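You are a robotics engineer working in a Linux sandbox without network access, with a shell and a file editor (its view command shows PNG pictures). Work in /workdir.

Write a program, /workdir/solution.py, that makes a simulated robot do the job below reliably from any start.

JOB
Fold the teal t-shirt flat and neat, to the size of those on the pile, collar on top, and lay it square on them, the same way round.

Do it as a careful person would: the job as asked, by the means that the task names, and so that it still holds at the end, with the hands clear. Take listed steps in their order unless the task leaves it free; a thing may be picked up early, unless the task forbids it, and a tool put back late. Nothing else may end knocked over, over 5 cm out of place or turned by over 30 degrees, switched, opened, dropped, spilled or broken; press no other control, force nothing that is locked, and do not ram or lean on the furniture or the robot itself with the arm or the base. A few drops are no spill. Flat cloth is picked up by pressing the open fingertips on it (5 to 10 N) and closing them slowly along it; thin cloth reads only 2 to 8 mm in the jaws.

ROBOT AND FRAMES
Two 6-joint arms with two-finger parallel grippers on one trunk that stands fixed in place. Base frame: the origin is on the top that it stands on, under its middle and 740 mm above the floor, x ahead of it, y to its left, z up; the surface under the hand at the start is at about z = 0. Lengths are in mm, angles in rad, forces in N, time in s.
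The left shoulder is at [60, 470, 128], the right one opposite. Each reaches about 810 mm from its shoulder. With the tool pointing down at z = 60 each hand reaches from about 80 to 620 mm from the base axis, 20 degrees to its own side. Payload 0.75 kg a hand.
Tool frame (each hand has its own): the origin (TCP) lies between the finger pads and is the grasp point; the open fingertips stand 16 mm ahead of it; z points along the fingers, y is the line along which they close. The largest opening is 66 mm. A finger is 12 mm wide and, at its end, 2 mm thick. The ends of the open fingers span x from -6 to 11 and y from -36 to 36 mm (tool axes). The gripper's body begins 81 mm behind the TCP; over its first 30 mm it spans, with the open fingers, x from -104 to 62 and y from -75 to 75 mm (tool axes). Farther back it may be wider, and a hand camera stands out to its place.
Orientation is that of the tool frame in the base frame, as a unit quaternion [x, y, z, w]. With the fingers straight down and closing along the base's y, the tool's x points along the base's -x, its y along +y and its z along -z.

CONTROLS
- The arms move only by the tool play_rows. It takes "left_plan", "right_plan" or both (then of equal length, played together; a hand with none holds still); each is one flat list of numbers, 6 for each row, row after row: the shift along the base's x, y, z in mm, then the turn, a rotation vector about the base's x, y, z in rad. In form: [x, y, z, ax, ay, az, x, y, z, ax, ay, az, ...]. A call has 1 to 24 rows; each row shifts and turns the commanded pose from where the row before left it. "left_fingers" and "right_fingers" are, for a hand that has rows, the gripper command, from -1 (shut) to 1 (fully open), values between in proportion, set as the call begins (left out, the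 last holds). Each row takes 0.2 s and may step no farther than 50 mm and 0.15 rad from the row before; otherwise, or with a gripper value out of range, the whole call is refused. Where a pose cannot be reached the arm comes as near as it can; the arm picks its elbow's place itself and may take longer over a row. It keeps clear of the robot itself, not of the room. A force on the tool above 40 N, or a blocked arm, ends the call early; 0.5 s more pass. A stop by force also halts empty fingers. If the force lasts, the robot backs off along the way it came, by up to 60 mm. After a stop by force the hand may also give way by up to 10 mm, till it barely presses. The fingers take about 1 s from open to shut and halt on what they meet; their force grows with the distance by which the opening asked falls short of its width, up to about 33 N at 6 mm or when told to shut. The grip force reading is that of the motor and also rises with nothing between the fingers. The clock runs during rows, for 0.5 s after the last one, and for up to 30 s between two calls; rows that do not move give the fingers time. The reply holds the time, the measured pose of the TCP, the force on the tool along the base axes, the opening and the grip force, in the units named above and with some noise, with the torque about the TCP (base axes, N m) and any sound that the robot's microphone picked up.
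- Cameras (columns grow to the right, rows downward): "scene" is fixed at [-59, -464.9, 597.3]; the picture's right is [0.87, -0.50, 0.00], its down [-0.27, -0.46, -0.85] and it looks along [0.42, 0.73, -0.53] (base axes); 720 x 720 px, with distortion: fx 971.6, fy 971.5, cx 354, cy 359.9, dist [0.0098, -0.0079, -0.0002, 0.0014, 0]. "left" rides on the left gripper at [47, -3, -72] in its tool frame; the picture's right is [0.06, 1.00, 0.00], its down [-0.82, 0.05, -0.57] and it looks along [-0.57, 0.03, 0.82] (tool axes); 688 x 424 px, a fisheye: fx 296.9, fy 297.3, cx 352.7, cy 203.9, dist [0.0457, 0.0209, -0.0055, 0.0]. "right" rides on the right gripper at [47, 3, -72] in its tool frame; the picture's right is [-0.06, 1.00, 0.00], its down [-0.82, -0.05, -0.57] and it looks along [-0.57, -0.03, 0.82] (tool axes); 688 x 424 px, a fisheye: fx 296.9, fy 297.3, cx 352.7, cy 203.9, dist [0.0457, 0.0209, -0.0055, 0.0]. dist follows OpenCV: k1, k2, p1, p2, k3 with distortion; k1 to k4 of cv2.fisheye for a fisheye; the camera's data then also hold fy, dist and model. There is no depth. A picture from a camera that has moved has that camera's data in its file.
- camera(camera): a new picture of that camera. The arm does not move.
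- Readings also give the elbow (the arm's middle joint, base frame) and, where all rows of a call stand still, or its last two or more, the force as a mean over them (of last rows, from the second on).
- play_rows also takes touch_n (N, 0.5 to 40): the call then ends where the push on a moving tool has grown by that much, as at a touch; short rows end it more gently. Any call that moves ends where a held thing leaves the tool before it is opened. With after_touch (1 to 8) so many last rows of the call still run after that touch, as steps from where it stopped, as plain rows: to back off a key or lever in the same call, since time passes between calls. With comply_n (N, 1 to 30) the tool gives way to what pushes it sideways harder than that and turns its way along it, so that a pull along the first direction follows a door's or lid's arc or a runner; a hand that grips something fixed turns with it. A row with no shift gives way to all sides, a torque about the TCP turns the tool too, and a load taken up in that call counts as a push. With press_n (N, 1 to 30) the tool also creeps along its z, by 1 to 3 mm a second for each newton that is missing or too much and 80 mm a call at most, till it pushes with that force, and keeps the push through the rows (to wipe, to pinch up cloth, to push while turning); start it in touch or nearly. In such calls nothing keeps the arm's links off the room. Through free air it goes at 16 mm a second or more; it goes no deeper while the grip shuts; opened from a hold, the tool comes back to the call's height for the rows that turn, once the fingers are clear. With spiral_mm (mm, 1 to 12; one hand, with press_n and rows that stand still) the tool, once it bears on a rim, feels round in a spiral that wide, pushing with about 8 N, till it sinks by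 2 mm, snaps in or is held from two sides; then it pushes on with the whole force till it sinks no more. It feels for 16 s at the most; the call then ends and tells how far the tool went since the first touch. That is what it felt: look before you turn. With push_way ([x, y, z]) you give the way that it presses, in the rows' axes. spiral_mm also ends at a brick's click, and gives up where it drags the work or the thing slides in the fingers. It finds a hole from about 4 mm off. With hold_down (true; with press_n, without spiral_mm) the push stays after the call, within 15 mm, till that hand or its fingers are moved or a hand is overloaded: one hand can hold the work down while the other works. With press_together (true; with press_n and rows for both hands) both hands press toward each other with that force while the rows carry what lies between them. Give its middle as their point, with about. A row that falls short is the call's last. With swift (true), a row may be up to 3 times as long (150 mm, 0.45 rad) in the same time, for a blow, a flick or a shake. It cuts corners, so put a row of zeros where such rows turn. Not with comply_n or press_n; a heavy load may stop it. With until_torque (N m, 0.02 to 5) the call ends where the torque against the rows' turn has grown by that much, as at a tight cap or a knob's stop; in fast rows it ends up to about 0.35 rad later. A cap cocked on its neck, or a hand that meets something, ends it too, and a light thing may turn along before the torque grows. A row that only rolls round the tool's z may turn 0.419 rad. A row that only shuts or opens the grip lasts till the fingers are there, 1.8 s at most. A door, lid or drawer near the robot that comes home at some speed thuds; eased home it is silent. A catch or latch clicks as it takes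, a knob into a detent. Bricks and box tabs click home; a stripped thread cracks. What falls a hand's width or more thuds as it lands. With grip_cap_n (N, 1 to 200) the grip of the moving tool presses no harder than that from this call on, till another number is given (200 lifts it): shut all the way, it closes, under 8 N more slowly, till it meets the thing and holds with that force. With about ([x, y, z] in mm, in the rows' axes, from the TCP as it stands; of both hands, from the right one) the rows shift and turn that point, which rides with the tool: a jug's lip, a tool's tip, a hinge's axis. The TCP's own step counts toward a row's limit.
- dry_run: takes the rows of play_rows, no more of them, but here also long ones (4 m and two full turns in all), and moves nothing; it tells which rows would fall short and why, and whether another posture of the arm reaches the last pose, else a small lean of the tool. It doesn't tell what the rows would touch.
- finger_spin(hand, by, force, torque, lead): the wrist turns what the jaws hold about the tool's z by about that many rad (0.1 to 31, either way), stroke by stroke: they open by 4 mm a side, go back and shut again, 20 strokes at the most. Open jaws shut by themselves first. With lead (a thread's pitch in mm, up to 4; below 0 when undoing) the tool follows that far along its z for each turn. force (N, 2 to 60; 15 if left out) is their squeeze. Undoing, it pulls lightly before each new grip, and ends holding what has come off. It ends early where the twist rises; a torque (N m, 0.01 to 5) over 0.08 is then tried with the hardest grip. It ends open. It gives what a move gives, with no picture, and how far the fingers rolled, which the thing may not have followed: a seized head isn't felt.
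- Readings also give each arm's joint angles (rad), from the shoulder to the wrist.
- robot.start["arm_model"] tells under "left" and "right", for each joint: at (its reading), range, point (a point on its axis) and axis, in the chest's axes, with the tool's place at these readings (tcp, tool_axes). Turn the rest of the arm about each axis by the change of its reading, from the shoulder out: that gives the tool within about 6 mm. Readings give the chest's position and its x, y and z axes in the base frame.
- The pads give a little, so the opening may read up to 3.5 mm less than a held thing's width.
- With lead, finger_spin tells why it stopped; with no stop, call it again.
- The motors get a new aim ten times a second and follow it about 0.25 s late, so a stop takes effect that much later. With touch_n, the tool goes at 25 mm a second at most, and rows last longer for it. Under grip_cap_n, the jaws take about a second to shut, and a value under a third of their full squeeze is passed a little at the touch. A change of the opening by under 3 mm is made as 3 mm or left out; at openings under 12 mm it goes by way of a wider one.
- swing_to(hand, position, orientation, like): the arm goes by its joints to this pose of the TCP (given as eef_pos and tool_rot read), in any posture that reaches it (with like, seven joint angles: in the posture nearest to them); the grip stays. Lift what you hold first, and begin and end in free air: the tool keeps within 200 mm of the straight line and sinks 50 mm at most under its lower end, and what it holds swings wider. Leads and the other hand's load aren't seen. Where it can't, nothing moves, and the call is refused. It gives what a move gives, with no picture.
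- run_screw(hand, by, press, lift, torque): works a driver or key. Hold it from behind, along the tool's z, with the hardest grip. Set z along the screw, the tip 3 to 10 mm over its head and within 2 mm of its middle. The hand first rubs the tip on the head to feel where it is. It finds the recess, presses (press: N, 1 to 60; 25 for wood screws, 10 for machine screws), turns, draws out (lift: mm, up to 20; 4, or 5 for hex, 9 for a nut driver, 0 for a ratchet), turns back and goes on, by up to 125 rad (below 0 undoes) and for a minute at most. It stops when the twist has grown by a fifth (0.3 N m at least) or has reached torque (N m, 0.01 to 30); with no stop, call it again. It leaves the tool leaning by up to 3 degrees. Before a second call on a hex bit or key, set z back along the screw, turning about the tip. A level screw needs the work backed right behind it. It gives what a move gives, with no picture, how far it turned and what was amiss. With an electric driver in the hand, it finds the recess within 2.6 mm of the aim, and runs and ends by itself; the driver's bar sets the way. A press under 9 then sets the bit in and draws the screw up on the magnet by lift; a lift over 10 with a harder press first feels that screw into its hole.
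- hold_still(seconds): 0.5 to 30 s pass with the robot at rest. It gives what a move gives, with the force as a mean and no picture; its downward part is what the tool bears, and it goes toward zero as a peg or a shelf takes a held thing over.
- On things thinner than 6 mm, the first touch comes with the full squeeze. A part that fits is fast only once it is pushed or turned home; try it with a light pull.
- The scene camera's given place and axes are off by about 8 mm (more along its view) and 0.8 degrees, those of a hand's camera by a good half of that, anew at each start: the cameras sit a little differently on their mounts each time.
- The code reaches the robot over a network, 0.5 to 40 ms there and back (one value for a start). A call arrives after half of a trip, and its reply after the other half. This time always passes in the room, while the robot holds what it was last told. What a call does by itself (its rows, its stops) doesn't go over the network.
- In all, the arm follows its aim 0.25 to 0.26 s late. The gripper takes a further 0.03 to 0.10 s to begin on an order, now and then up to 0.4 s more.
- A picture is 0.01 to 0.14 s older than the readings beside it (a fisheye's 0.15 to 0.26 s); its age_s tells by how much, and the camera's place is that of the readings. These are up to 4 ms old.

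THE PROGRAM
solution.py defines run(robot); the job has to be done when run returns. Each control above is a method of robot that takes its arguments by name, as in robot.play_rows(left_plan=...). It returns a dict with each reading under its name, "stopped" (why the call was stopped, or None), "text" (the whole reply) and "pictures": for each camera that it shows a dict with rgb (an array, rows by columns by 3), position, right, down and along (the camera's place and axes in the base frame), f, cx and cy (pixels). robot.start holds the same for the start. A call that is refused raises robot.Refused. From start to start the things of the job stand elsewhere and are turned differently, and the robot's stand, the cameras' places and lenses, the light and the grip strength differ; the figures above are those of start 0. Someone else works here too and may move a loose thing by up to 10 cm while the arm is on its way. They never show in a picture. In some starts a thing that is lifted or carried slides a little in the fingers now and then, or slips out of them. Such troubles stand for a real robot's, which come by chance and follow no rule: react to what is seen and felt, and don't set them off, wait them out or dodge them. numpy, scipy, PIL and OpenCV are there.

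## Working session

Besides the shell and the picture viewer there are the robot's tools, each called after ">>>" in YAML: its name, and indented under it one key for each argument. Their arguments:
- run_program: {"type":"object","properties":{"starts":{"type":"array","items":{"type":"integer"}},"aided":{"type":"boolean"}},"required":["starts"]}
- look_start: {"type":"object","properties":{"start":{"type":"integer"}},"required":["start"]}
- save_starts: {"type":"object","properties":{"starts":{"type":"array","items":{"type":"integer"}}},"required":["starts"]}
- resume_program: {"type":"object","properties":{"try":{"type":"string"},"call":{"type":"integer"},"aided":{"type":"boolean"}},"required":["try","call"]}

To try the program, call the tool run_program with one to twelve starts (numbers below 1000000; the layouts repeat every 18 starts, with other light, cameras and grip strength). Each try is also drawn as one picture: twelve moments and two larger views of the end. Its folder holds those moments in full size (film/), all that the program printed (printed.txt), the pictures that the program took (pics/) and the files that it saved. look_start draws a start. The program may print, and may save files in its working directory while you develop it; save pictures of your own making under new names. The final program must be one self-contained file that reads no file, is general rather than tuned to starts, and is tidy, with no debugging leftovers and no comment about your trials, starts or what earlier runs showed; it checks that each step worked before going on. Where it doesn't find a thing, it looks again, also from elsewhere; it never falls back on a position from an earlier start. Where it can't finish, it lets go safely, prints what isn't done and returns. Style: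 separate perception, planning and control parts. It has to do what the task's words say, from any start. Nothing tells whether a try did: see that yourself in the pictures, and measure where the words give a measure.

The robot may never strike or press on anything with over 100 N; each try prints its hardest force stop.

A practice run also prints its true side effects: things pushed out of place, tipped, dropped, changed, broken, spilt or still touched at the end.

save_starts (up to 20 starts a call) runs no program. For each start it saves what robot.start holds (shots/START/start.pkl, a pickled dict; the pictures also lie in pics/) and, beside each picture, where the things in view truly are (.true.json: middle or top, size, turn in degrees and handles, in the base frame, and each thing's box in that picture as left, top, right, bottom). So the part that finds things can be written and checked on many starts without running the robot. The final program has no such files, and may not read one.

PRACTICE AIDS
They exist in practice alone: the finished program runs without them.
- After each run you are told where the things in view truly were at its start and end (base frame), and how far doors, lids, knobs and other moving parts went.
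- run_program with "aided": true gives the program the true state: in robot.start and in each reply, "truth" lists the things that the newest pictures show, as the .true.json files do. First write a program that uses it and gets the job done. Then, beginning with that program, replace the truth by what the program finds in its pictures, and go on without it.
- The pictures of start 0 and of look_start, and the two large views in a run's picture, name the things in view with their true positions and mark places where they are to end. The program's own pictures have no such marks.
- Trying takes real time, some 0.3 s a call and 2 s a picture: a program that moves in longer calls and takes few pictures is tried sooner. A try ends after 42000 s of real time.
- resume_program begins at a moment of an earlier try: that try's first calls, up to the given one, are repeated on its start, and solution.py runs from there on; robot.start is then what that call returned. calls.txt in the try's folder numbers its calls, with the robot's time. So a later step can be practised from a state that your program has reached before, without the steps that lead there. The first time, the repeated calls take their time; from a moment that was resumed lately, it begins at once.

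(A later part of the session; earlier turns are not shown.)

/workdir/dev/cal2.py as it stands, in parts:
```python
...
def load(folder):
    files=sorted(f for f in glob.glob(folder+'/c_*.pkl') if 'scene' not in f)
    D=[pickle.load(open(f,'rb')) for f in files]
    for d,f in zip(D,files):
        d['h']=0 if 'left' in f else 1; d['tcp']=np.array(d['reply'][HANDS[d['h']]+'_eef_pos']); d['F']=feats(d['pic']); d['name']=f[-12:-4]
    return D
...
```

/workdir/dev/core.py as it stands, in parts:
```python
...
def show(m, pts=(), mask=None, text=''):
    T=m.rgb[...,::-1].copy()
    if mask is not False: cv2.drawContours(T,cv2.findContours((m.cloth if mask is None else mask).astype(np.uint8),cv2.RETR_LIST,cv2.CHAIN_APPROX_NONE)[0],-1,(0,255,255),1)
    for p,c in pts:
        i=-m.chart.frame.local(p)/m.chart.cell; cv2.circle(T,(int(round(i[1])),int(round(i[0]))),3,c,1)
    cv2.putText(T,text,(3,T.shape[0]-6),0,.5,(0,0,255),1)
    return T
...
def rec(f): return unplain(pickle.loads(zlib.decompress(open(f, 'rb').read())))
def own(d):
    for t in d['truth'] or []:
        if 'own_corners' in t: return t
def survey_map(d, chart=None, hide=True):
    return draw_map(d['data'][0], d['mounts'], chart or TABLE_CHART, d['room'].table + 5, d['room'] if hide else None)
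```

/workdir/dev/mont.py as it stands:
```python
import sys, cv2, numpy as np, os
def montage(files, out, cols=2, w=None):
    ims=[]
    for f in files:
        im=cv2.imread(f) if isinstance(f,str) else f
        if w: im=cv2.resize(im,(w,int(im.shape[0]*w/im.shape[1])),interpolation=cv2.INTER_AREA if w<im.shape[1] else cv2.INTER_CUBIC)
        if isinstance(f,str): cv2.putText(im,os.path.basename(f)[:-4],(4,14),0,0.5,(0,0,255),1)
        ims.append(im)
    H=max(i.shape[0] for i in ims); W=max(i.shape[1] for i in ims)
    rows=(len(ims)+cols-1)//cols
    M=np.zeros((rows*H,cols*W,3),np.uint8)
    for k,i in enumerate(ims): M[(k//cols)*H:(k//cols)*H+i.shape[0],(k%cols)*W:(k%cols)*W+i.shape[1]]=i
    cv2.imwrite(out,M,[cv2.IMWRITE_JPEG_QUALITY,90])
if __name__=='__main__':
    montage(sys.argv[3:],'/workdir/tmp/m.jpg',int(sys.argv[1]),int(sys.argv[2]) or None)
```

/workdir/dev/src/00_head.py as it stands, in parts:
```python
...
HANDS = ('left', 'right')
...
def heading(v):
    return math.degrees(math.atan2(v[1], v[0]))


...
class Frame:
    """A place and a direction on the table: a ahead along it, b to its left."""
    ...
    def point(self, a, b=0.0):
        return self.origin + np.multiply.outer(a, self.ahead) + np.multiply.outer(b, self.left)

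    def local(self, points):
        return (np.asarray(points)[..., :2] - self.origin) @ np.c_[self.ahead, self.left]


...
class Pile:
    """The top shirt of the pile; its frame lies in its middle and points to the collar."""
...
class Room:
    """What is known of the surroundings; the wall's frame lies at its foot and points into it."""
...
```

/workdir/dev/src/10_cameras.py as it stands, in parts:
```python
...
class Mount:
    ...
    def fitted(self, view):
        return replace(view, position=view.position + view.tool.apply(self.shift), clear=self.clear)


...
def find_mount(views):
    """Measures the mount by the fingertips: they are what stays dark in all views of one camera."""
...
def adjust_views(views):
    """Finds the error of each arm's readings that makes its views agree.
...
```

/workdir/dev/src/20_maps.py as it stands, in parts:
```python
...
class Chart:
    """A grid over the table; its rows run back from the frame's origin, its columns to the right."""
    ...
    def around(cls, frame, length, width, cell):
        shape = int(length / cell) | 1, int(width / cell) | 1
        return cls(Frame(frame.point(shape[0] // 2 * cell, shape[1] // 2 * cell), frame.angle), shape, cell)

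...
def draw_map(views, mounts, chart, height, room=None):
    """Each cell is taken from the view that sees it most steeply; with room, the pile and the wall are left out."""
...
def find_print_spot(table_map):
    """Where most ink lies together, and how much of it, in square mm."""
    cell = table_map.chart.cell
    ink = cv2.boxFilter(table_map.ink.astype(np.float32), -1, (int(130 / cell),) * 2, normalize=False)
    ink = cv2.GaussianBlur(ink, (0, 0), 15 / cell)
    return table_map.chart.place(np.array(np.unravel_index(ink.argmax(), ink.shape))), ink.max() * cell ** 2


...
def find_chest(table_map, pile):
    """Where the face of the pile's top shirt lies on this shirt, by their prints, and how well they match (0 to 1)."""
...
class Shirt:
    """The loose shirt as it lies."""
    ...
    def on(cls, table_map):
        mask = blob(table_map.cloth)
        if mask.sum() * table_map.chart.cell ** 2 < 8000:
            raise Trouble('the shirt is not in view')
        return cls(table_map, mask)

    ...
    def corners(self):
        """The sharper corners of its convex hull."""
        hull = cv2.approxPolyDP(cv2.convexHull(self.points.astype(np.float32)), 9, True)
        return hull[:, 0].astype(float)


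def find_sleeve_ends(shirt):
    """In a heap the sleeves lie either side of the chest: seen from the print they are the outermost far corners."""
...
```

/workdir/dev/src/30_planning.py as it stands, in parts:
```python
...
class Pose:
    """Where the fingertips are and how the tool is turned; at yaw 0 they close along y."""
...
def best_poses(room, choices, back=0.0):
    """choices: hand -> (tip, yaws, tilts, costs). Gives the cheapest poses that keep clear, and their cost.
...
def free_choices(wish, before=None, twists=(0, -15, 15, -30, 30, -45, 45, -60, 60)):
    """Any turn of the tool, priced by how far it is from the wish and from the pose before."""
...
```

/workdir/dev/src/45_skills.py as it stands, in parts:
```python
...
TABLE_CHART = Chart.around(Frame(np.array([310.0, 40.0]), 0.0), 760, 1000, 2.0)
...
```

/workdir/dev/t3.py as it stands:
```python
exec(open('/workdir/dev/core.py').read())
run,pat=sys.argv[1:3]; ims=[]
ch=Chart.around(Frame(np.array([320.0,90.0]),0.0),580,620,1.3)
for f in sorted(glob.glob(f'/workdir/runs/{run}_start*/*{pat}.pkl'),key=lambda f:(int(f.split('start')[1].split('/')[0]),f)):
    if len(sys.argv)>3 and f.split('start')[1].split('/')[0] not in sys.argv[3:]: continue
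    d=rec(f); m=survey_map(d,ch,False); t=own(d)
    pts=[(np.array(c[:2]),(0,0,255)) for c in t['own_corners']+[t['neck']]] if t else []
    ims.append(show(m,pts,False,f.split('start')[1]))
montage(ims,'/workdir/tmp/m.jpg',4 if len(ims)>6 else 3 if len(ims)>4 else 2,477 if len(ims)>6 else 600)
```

```bash
cd /workdir
python3 - <<'E'
import pickle,numpy as np,json,math
s=pickle.load(open('shots/0/start.pkl','rb'))
for h in ('left','right'):
    m=s['arm_model'][h]
    print(h, {k:v for k,v in m.items() if k!='joints'} if isinstance(m,dict) else '')
    for j in (m['joints'] if isinstance(m,dict) and 'joints' in m else m): print('  ',j)
for n in range(18):
    th={}
    for c in ['scene','left','right']:
        for t in json.load(open(f'shots/{n}/pics/000_{c}.true.json'))['things']: th[(t['name'],tuple(t['centre']))]=t
    p=max([t for t in th.values() if 'folded' in t['name']],key=lambda t:t['top_z']); c=np.array(p['corners'])[:,:2]; cs=c[np.argsort(c[:,0])]; d=cs[2]+cs[3]-cs[0]-cs[1]
    print(n,p['centre'],round(math.degrees(math.atan2(d[1],d[0]))),cs.astype(int).tolist(),p['top_z'])
print(p)
E
```

```text
left {'at': [0.8861, 0.18727, 0.0, 1.21405, -0.0007, 1.75685, 0.88157], 'range': [[-3.05433, 3.05433], [-1.81514, 1.22173], [0.0, 0.0], [0.03491, 3.10669], [-3.05433, 3.05433], [-1.8326, 2.19911], [-3.05433, 3.05433]], 'point': [[60.0, 470.0, -48.0], [60.0, 470.0, 0.0], [60.0, 470.0, 0.0], [132.3, 381.4, 283.7], [257.0, 228.7, 317.4], [319.3, 152.4, 334.3], [318.3, 153.7, 229.6]], 'axis': [[0.0, 0.0, -1.0], [0.7746, 0.6324, 0.0], [0.0, 0.0, 0.0], [0.7746, 0.6324, 0.0], [-0.6233, 0.7636, -0.1687], [0.7746, 0.6325, 0.0006], [0.01, -0.0132, 0.9999]], 'slides': [False, False, False, False, False, False, False], 'tcp': [317.4, 155.0, 134.6], 'tool_axes': [[-1.0, 0.0036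, 0.0093], [0.0038, 0.9999, 0.0132], [-0.0092, 0.0132, -0.9999]]}
   at
   range
   point
   axis
   slides
   tcp
   tool_axes
right {'at': [0.89623, 0.21642, 0.0, 1.29032, -0.0007, 1.64811, 0.88925], 'range': [[-3.05433, 3.05433], [-1.81514, 1.22173], [0.0, 0.0], [0.03491, 3.10669], [-3.05433, 3.05433], [-1.8326, 2.19911], [-3.05433, 3.05433]], 'point': [[60.0, -470.0, -48.0], [60.0, -470.0, 0.0], [60.0, -470.0, 0.0], [136.5, -374.3, 280.3], [261.2, -218.4, 293.1], [323.5, -140.4, 299.5], [322.7, -141.6, 194.7]], 'axis': [[0.0, 0.0, 1.0], [-0.781, 0.6245, 0.0], [0.0, 0.0, 0.0], [-0.781, 0.6245, 0.0], [0.6232, 0.7794, 0.064], [-0.781, 0.6245, -0.0007], [-0.0078, -0.0108, -0.9999]], 'slides': [False, False, False, False, False, False, False], 'tcp': [322.0, -142.6, 99.7], 'tool_axes': [[-1.0, -0.0061, 0.0071], [-0.0062, 0.9999, -0.0108], [-0.007, -0.0108, -0.9999]]}
   at
   range
   point
   axis
   slides
   tcp
   tool_axes
0 [137.0, -228.0, 49.0] 21 [[6, -204], [55, -335], [188, -110], [253, -284]] 60.0
1 [158.0, -179.0, 44.0] 4 [[39, -119], [48, -258], [241, -81], [253, -267]] 55.0
2 [119.0, -206.0, 43.0] 21 [[-13, -182], [37, -313], [169, -87], [235, -262]] 54.0
3 [153.0, -257.0, 43.0] -24 [[19, -274], [77, -147], [196, -379], [273, -209]] 54.0
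4 [182.0, -222.0, 47.0] 16 [[54, -187], [91, -322], [244, -109], [293, -289]] 58.0
5 [213.0, -156.0, 41.0] 37 [[80, -170], [163, -282], [229, -29], [340, -179]] 52.0
6 [103.0, -166.0, 48.0] 6 [[-18, -109], [-4, -248], [182, -64], [201, -250]] 59.0
7 [202.0, -238.0, 46.0] 10 [[78, -190], [101, -327], [275, -132], [305, -316]] 57.0
8 [134.0, -185.0, 43.0] 7 [[12, -131], [29, -270], [211, -82], [234, -267]] 54.0
9 [85.0, -235.0, 49.0] -19 [[-46, -266], [-1, -134], [139, -353], [200, -177]] 60.0
10 [142.0, -214.0, 41.0] 23 [[10, -196], [65, -325], [188, -94], [261, -265]] 52.0
11 [103.0, -193.0, 46.0] -10 [[-22, -244], [2, -106], [175, -301], [207, -117]] 57.0
12 [131.0, -211.0, 43.0] -21 [[-2, -237], [48, -106], [180, -331], [247, -157]] 54.0
13 [135.0, -244.0, 48.0] -13 [[7, -287], [39, -151], [200, -356], [243, -174]] 59.0
14 [186.0, -223.0, 39.0] 9 [[62, -173], [83, -311], [260, -117], [288, -302]] 50.0
15 [95.0, -226.0, 46.0] -22 [[-38, -249], [14, -120], [143, -346], [212, -173]] 57.0
16 [154.0, -261.0, 47.0] -9 [[29, -313], [52, -175], [226, -369], [257, -185]] 58.0
17 [192.0, -158.0, 44.0] 18 [[62, -127], [103, -261], [249, -43], [305, -221]] 54.0
{'name': 'folded teal t-shirt', 'centre': [192.0, -158.0, 44.0], 'corners': [[103.0, -261.0, 43.0], [305.0, -221.0, 49.0], [249.0, -43.0, 51.0], [62.0, -127.0, 45.0]], 'top_z': 54.0, 'box': [575, -118, 692, 33]}
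```

View /workdir/runs/008_start1/film.png

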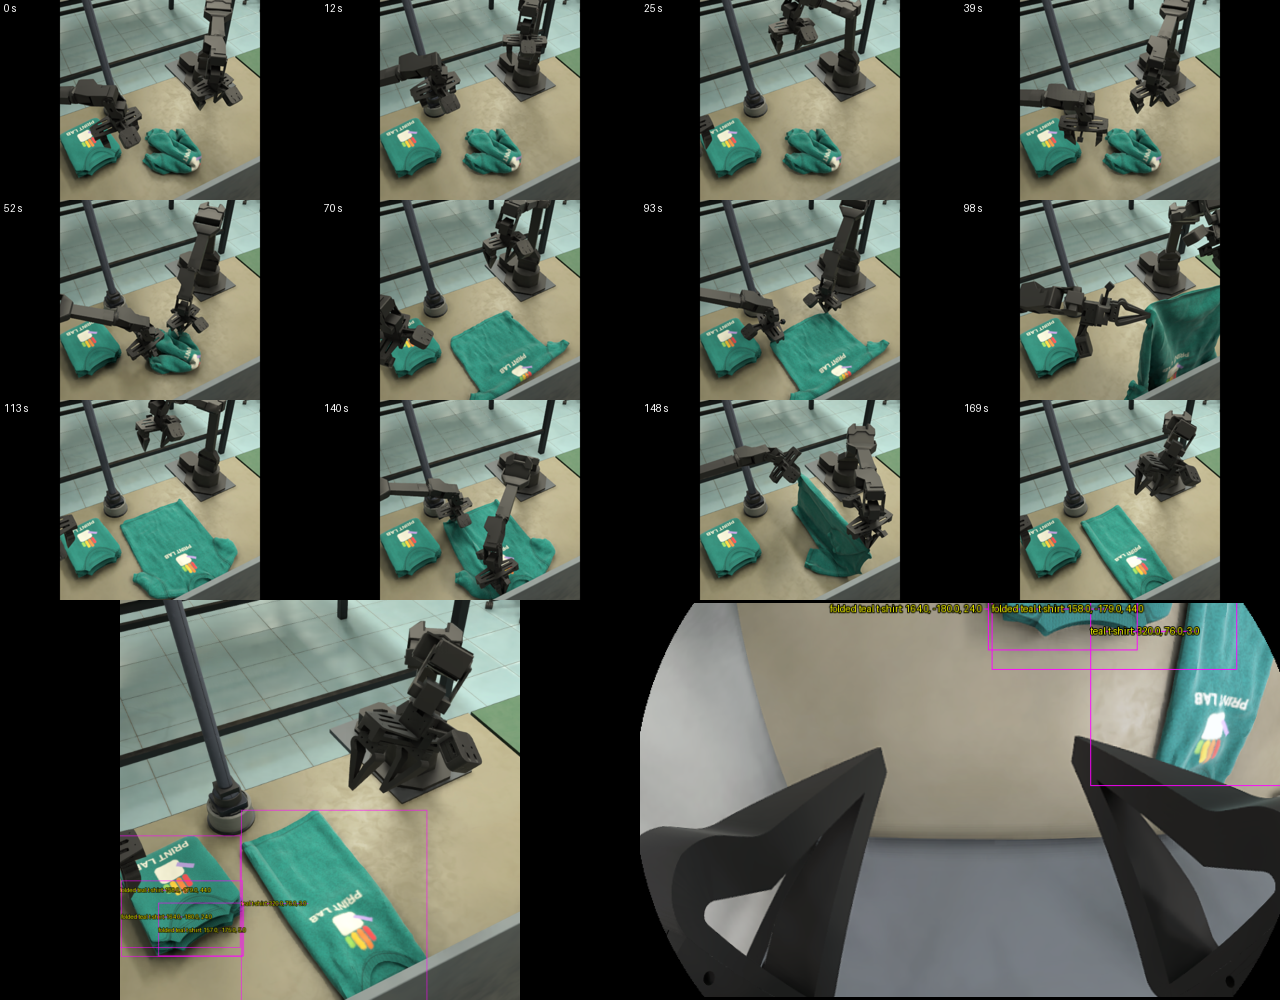

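```bash
cd /workdir && cat > dev/t4.py <<'E'
exec(open('/workdir/dev/core.py').read())
ims=[]
for s in (0,1,6,12,15):
    d=rec(glob.glob(f'/workdir/runs/008_start{s}/*pile.pkl')[0]); d2=rec(glob.glob(f'/workdir/runs/008_start{s}/*A_survey.pkl')[0]); p=d2['room'].pile
    m=draw_map(d['data'][0],d['mounts'],Chart.around(p.frame,300,300,0.7),p.top)
    t=max([t for t in d['truth'] if 'folded' in t['name']],key=lambda t:t['top_z'])
    ims.append(show(m,[(np.array(c[:2]),(0,0,255)) for c in t['corners']]+[(p.frame.point(a*p.length/2,b*p.width/2),(255,0,0)) for a in(-1,1) for b in (-1,1)],False,f'{s} {p.length:.0f}x{p.width:.0f} top {p.top:.0f}/{t["top_z"]}'))
d=rec(glob.glob('/workdir/runs/008_start9/*first.pkl')[0]); views=d['data'][0]
mounts={h:find_mount([v for v in views if v.hand==h]) for h in HANDS}
errors,views,places=adjust_views([mounts[v.hand].fitted(v) for v in views])
print({h:(e[0].as_rotvec(degrees=True),e[1]) for h,e in errors.items()},len(places),[m.tint for m in mounts.values()])
m=draw_map(views,mounts,TABLE_CHART,50); spot,am=find_print_spot(m); print(spot,am); ims.append(show(m,[(spot,(0,0,255))]))
montage(ims,'/workdir/tmp/m.jpg',3,500)
E
python3 dev/t4.py
```

```text
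{'left': (array([ 1.3, -0.9, -0.4]), array([ 0.1,  0.1, -0.8])), 'right': (array([-0.8,  0.5,  3.8]), array([-0.1, -0.1,  0.8]))} 301 [-0.04748603329062462, 0.01846153847873211]
[380.  84.] 868.7183
```

View /workdir/tmp/m.jpg

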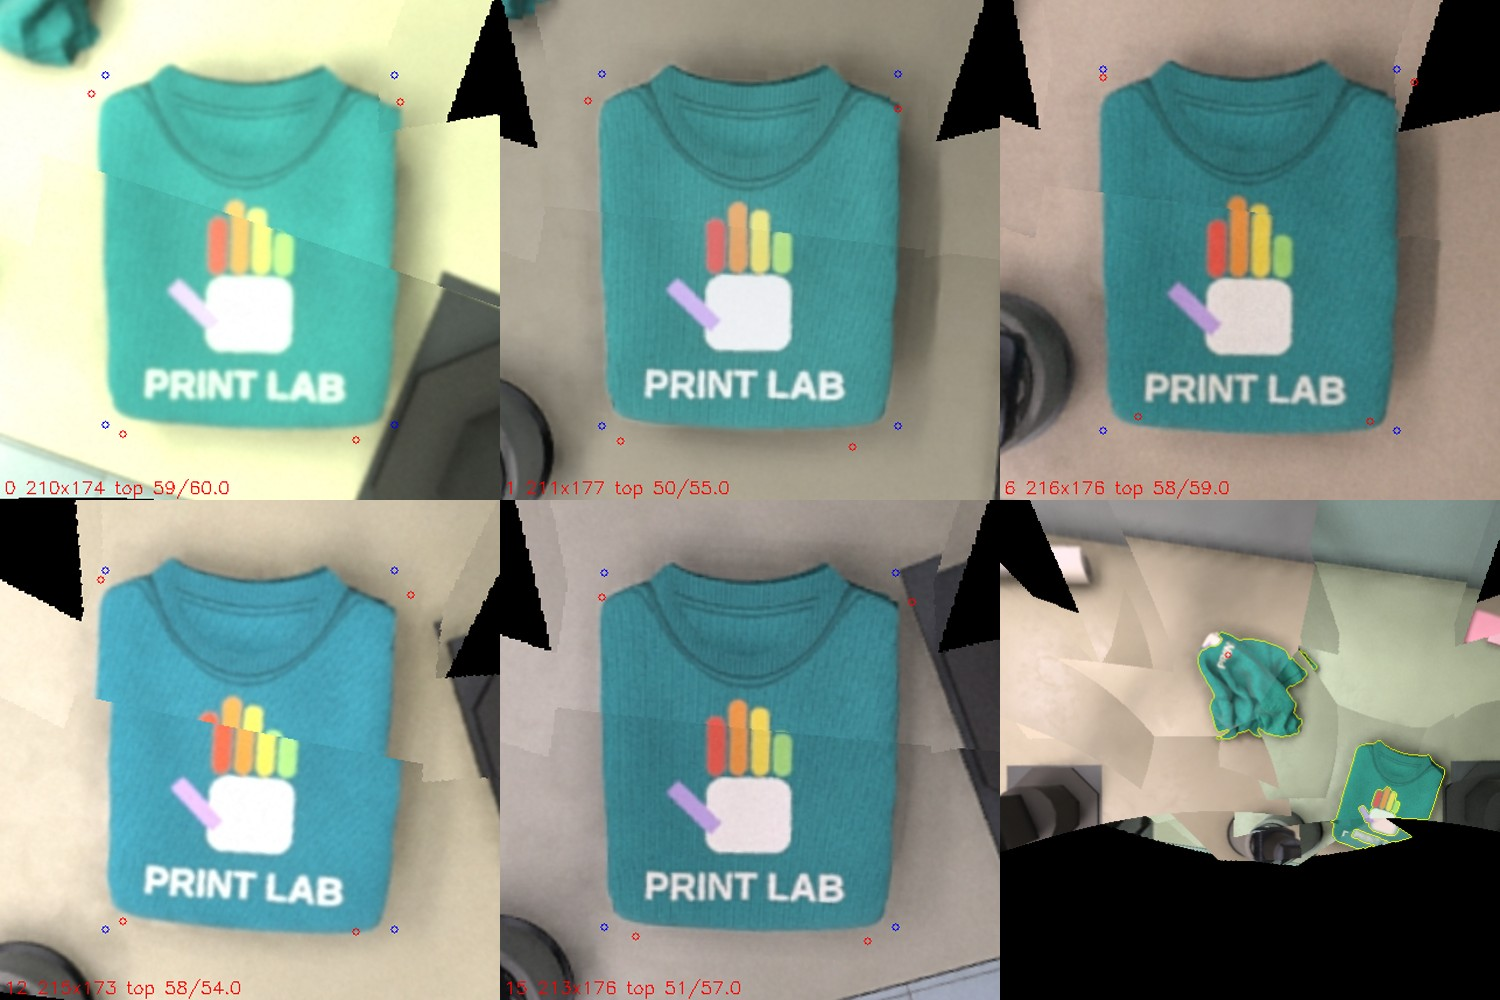

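```bash
cd /workdir && cat >> dev/core.py <<'E'
import json
def layout(n):
    th={}
    for c in ['scene','left','right']:
        for t in json.load(open(f'/workdir/shots/{n}/pics/000_{c}.true.json'))['things']: th[(t['name'],tuple(t['centre']))]=t
    p=max([t for t in th.values() if 'folded' in t['name']],key=lambda t:t['top_z']); c=np.array(p['corners'])[:,:2]; cs=c[np.argsort(c[:,0])]; d=cs[2]+cs[3]-cs[0]-cs[1]
    f=Frame(c.mean(0),heading(d)); f=Frame(f.point(7),f.angle)
    return Room(p['top_z']-60,Frame(np.array([580.,0]),0.),Pile(f,213,176,p['top_z']-3))
E
cat > dev/t5.py <<'E'
exec(open('/workdir/dev/core.py').read())
for n in range(18):
    room=layout(n); p=room.pile; f=p.frame; out=[]
    before=None
    for a,h in ((106,250),(100,205),(30,140),(-50,70),(-100,14)):
        wish={hd:Pose(np.r_[f.point(a,s*80),p.top+h],f.angle-90*s,-30*s*f.left*(hd=='left')) for hd,s in zip(HANDS,(1,-1))}
        poses,c=best_poses(room,{hd:free_choices(w,before and before[hd]) for hd,w in wish.items()}); before=poses
        out.append(f"{c:4.0f} "+' '.join(f"{q.yaw-wish[hd].yaw:.0f}/{int(q.tilt@f.ahead)},{int(q.tilt@f.left)}" for hd,q in poses.items()))
    print(n,' | '.join(out))
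E
python3 dev/t5.py
```

```text
0   18 0/1,-47 0/0,0 |   18 0/1,-47 0/0,0 |   19 0/-5,-44 0/0,0 |   53 0/-28,-36 0/4,-10 |   53 0/-32,-26 0/12,-13
1   18 0/-1,-45 0/0,0 |   18 0/-1,-45 0/0,0 |   18 0/-1,-45 0/0,0 |   26 0/-17,-44 0/0,0 |   43 0/-32,-35 0/0,0
2   18 0/1,-47 0/0,0 |   18 0/1,-47 0/0,0 |   25 0/-13,-42 0/0,0 |   46 0/-28,-36 0/0,0 |   48 0/12,-43 0/-10,-4
3   47 0/38,-56 0/0,0 |   41 0/34,-49 0/0,0 |   37 0/13,-41 0/-7,-3 |   35 0/9,-51 0/3,-7 |   20 0/0,-47 0/0,0
4   18 0/3,-47 0/0,0 |   18 0/3,-47 0/0,0 |   18 0/3,-47 0/0,0 |   24 0/-12,-43 0/0,0 |   41 0/-19,-41 0/0,0
5   18 0/-3,-47 0/0,0 |   18 0/-3,-47 0/0,0 |   18 0/-3,-47 0/0,0 |   33 0/-15,-38 0/4,6 |   41 0/-28,-28 0/4,6
6   18 0/-1,-45 0/0,0 |   18 0/-1,-45 0/0,0 |   20 0/-9,-45 0/0,0 |   55 0/-39,-25 0/0,0 |   71 0/-37,-1 0/0,0
7   23 0/13,-48 0/0,0 |   19 0/5,-47 0/0,0 |   18 0/5,-47 0/0,0 |   18 0/-2,-45 0/0,0 |   36 0/-9,-36 0/-14,10
8   18 0/-2,-45 0/0,0 |   18 0/-2,-45 0/0,0 |   18 0/-2,-45 0/0,0 |   41 0/-24,-34 0/0,0 |   54 0/-39,-24 0/0,0
9   34 0/10,-60 0/0,0 |   33 0/7,-52 0/2,-7 |   37 0/7,-52 0/-5,-10 |   28 0/-12,-42 0/0,0 |   39 0/-25,-30 0/7,2
10   18 0/0,-47 0/0,0 |   18 0/0,-47 0/0,0 |   20 0/-6,-44 0/0,0 |   43 0/-28,-35 0/0,0 |   53 0/-32,-24 0/4,-10
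11   18 0/2,-45 0/0,0 |   18 0/2,-45 0/0,0 |   18 0/2,-45 0/0,0 |   35 0/-22,-41 0/0,0 |   51 0/-40,-28 0/0,0
12   32 0/11,-59 0/0,0 |   25 0/8,-52 0/0,0 |   21 0/-1,-47 0/0,0 |   18 0/-1,-47 0/0,0 |   31 0/-12,-43 0/0,0
13   32 0/7,-61 0/0,0 |   27 0/13,-51 0/0,0 |   27 0/11,-43 0/-7,-1 |   35 0/3,-45 0/1,-7 |   29 0/-13,-41 0/0,0
14   18 0/-2,-45 0/0,0 |   18 0/-2,-45 0/0,0 |   18 0/-2,-45 0/0,0 |   18 0/-2,-45 0/0,0 |   40 0/-17,-35 0/0,0
15   32 0/11,-59 0/0,0 |   31 0/8,-52 0/0,0 |   33 0/8,-52 0/2,-7 |   25 0/-1,-47 0/0,0 |   42 0/-22,-38 0/0,0
16   36 0/20,-58 0/0,0 |   29 0/19,-51 0/0,0 |   28 0/2,-45 0/0,0 |   40 0/10,-44 0/-14,-10 |   40 0/-5,-47 0/1,-7
17   18 0/2,-47 0/0,0 |   18 0/2,-47 0/0,0 |   18 0/2,-47 0/0,0 |   29 0/-2,-37 0/2,7 |   46 0/-27,-37 0/0,0
```

```bash
cd /workdir && cat > dev/t6.py <<'E'
exec(open('/workdir/dev/core.py').read())
run=sys.argv[1]; ims=[]
for s in sys.argv[2:]:
  for st in 'JK':
    fs=sorted(glob.glob(f'/workdir/runs/{run}_start{s}/*{st}_survey.pkl'))
    if not fs: continue
    d=rec(fs[0]); m=survey_map(d); sh=Shirt.on(m); ch,sc=find_chest(m,d['room'].pile)
    a,b=ch.local(sh.points).T
    row=' '.join(f"{b[abs(a-x)<2].max():.0f}/{b[abs(a-x)<2].min():.0f}" if (abs(a-x)<2).any() else '-' for x in (70,30,-30,-100,-200,-280))
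    print(s,st,f'{sc:.2f} ang {ch.angle:.0f} a {a.min():.0f}..{a.max():.0f}',row)
E
python3 dev/t6.py 008 0 1 11 2 4 12 13; grep -h "J lifted\|J pressed" runs/008_start{0,1,11,2,4,12,13}/log.txt | cut -c1-200;  grep -h '!!' runs/008_start*/log.txt | cut -c1-150
```

```text
0 J 1.01 ang 2 a -330..101 136/-108 200/-170 198/-210 164/-152 164/-148 169/-148
0 K 1.06 ang 0 a -334..104 50/-92 62/-92 74/-92 82/-90 86/-90 0/-92
1 J 1.05 ang 0 a -332..108 136/-118 206/-180 188/-198 162/-158 164/-152 164/-148
1 K 1.06 ang 3 a -332..111 85/-90 91/-87 100/-88 108/-89 111/-85 63/-83
11 J 0.99 ang 3 a -331..109 139/-114 205/-176 206/-221 162/-159 163/-154 163/-150
11 K 1.02 ang 4 a -337..121 71/-108 82/-109 92/-107 97/-106 100/-103 97/-103
2 J 0.98 ang 2 a -309..116 174/-114 194/-192 182/-196 162/-154 166/-150 165/-152
2 K 1.03 ang -88 a -332..104 74/-88 82/-94 84/-100 86/-98 82/-94 91/-96
4 J 1.00 ang 4 a -323..113 167/-128 206/-209 198/-225 163/-156 162/-151 162/-143
4 K 1.00 ang -90 a -330..120 86/-98 92/-92 98/-72 98/-76 90/-88 86/-100
12 J 1.02 ang 3 a -338..105 177/-100 189/-184 186/-189 166/-149 171/-144 177/-135
12 K 1.04 ang -90 a -330..122 80/-102 102/-108 108/-106 98/-94 98/-84 92/-80
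13 J 1.00 ang 0 a -332..118 174/-124 196/-210 178/-236 154/-162 162/-154 170/-140
13 K 1.05 ang -92 a -333..127 106/-98 104/-98 102/-88 96/-86 80/-88 64/-91
J pressed t=122.5 w=768 | l [489  45   2] e=[ 1.5 -1.8  6.5] yaw=-180 tilt=[16 -1] g=31.8 F=[ 2 -1  2] | r [107  31   2] e=[-0.4  0.4  3.8] yaw=0 tilt=[-9  1] g=31.8 F=[0 0 9]
J lifted t=130.0 w=846 | l [489  45   2] e=[-0.7  0.9 14.2] yaw=-180 tilt=[15  0] g=1.9 F=[-2  2 -2] | r [107  31   2] e=[-1.8 -5.7 16. ] yaw=-0 tilt=[-9 -2] g=2.6 F=[ 0  2 -4]
J pressed t=133.7 w=808 | l [498  25  -2] e=[ 1.4 -2.2  1.2] yaw=-182 tilt=[22 -1] g=31.9 F=[0 0 7] | r [115  36  -2] e=[-0.1  1.3  1.4] yaw=-2 tilt=[-9  1] g=32.1 F=[ 1  1 10]
J lifted t=141.2 w=929 | l [498  25  -2] e=[-0.7  4.3  7.7] yaw=-182 tilt=[20  1] g=4.2 F=[-2  3 -3] | r [115  36  -2] e=[-1.5 -6.7 13.2] yaw=-2 tilt=[-9 -2] g=2.5 F=[ 1  1 -4]
J pressed t=129.8 w=801 | l [498  41   1] e=[ 0.9 -2.2  1.4] yaw=-88 tilt=[  1 -16] g=31.7 F=[ 1 -1  6] | r [99 36  1] e=[-1.3  0.7  1.1] yaw=92 tilt=[  0 -11] g=31.9 F=[ 0 -3  5]
J lifted t=132.9 w=835 | l [498  41   1] e=[-5.  -1.8 14.2] yaw=-88 tilt=[  0 -15] g=2.3 F=[-3  2 -2] | r [99 36  1] e=[ 2.6 -6.8 13.6] yaw=91 tilt=[  0 -14] g=2.3 F=[ 1  1 -4]
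J pressed t=130.2 w=692 | r [487  40  -4] e=[1.4 3.3 1.4] yaw=186 tilt=[36  4] g=39.9 F=[1 2 2] | l [115  43  -4] e=[-0.6 -2.4  0.3] yaw=1 tilt=[0 0] g=39.5 F=[-1  0  8]
J lifted t=137.7 w=791 | r [487  40  -4] e=[-1.6 -1.1  1.3] yaw=186 tilt=[35  3] g=3.2 F=[ 0 -1 -4] | l [115  43  -4] e=[-1.2  4.9 17.6] yaw=1 tilt=[0 2] g=4.2 F=[ 0  0 -4]
J pressed t=113.1 w=748 | r [512  63  -1] e=[2.5 3.  3.1] yaw=7 tilt=[43  6] g=39.8 F=[3 8 8] | l [111  45  -1] e=[ 0.2 -1.8 -0.8] yaw=2 tilt=[ 0 -1] g=40.0 F=[-1  0 10]
J lifted t=120.6 w=843 | r [512  63  -1] e=[-2.6  3.  25. ] yaw=8 tilt=[42  5] g=2.2 F=[-5 -9  2] | l [111  45  -1] e=[-1.3  6.  17.9] yaw=2 tilt=[0 2] g=3.6 F=[ 0 -1 -4]
J pressed t=127.1 w=752 | r [502  45  -2] e=[2.2 2.2 3.4] yaw=44 tilt=[20 20] g=32.0 F=[4 4 7] | l [111  46  -2] e=[ 0.2 -2.2  2. ] yaw=44 tilt=[ 0 -1] g=31.7 F=[ 0  3 11]
J lifted t=134.5 w=842 | r [502  45  -2] e=[-7.7  1.2  7.6] yaw=44 tilt=[18 18] g=2.2 F=[-1 -2 -3] | l [111  46  -2] e=[ 0.2  4.8 21.7] yaw=44 tilt=[0 2] g=2.2 F=[ 0 -1 -4]
J pressed t=133.8 w=890 | r [499  39   2] e=[4.1 2.6 6.1] yaw=42 tilt=[19 17] g=32.0 F=[ 5  6 10] | l [105  47   2] e=[ 0.  -1.2 -0.1] yaw=42 tilt=[0 0] g=32.0 F=[ 0  1 10]
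J lifted t=141.3 w=976 | r [499  39   2] e=[-0.4  1.4 27.3] yaw=42 tilt=[18 16] g=2.0 F=[ -9 -10  -1] | l [105  47   2] e=[-1.7  6.5 18.4] yaw=42 tilt=[0 2] g=2.4 F=[ 1 -1 -4]
   !! K 150.8 left hand out of reach, approa row 2 (row 2: joint 5 at its end (1 is at the shoulder); short by 8.0 mm and 0.052 rad)
   !! K 163.1 left hand out of reach, approa row 2 (row 2: joint 5 at its end (1 is at the shoulder); short by 8.0 mm and 0.052 rad)
   !! K 150.6 left hand out of reach, approa row 18 (row 18: joint 5 at its end (1 is at the shoulder); short by 31.0 mm and 0.105 rad)
   !! J 142.4 right hand out of reach, appro row 1 (row 1: joint 5 at its end (1 is at the shoulder); short by 20.0 mm and 0.07 rad)
   !! A 57.0 right hand out of reach, appro row 17 (row 17: joint 5 at its end (1 is at the shoulder); short by 16.0 mm and 0.07 rad)
   !! B 98.0 right hand out of reach, appro row 18 (row 18: the arm is stretched; short by 28.0 mm and 0.105 rad)
```

```bash
cd /workdir && cat > dev/t7.py <<'E'
exec(open('/workdir/dev/core.py').read())
run,st=sys.argv[1:3]; ims=[]
for s in sys.argv[3:]:
    for f in sorted(glob.glob(f'/workdir/runs/{run}_start{s}/*{st}_closeup.pkl'))[:1]:
        for v in rec(f)['data'][0]:
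            im=v.rgb[90:400,190:520,::-1].copy(); cv2.putText(im,f'{s} {v.hand}',(4,14),0,.5,(0,0,255),1); ims.append(im)
montage(ims,'/workdir/tmp/m.jpg',4 if len(ims)<9 else 6)
E
python3 dev/t7.py 008 J 1 2 11 12
```

```text
(no output)
```

View /workdir/tmp/m.jpg

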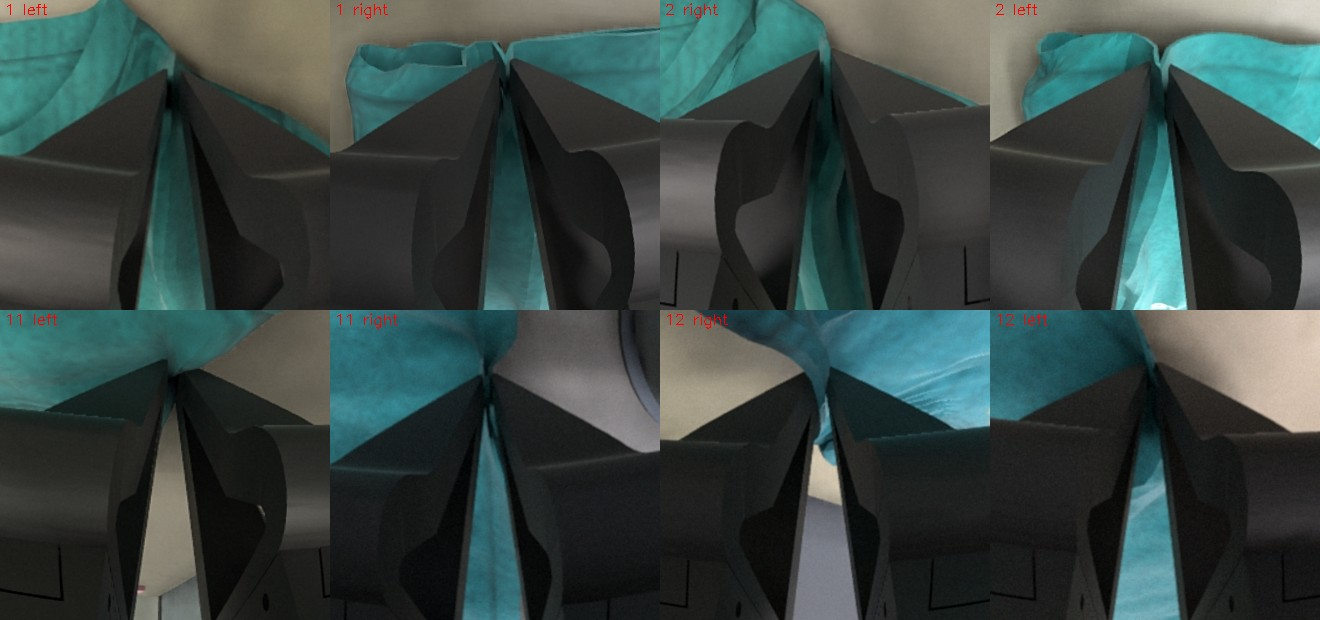

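```bash
cd /workdir && cat > dev/t8.py <<'E'
exec(open('/workdir/dev/core.py').read())
ims=[]
for f in sorted(glob.glob(f'/workdir/runs/{sys.argv[1]}_start*/*A_survey.pkl'),key=lambda f:int(f.split('start')[1].split('/')[0])):
    d=rec(f); t=own(d); m=survey_map(d); sh=Shirt.on(m); ends=find_sleeve_ends(sh)
    m2=survey_map(d,Chart.around(Frame(np.array(t['centre'][:2]),0.),330,330,1.0))
    ims.append(show(m2,[(np.array(c[:2]),(0,0,255)) for c in t['own_corners']+[t['neck']]]+[(p,(255,0,0)) for p in ends or []]+[(p,(255,255,255)) for p in sh.corners()],None,f.split('start')[1][:2]))
montage(ims,'/workdir/tmp/m.jpg',4,400)
E
python3 dev/t8.py 008
```

```text
(no output)
```

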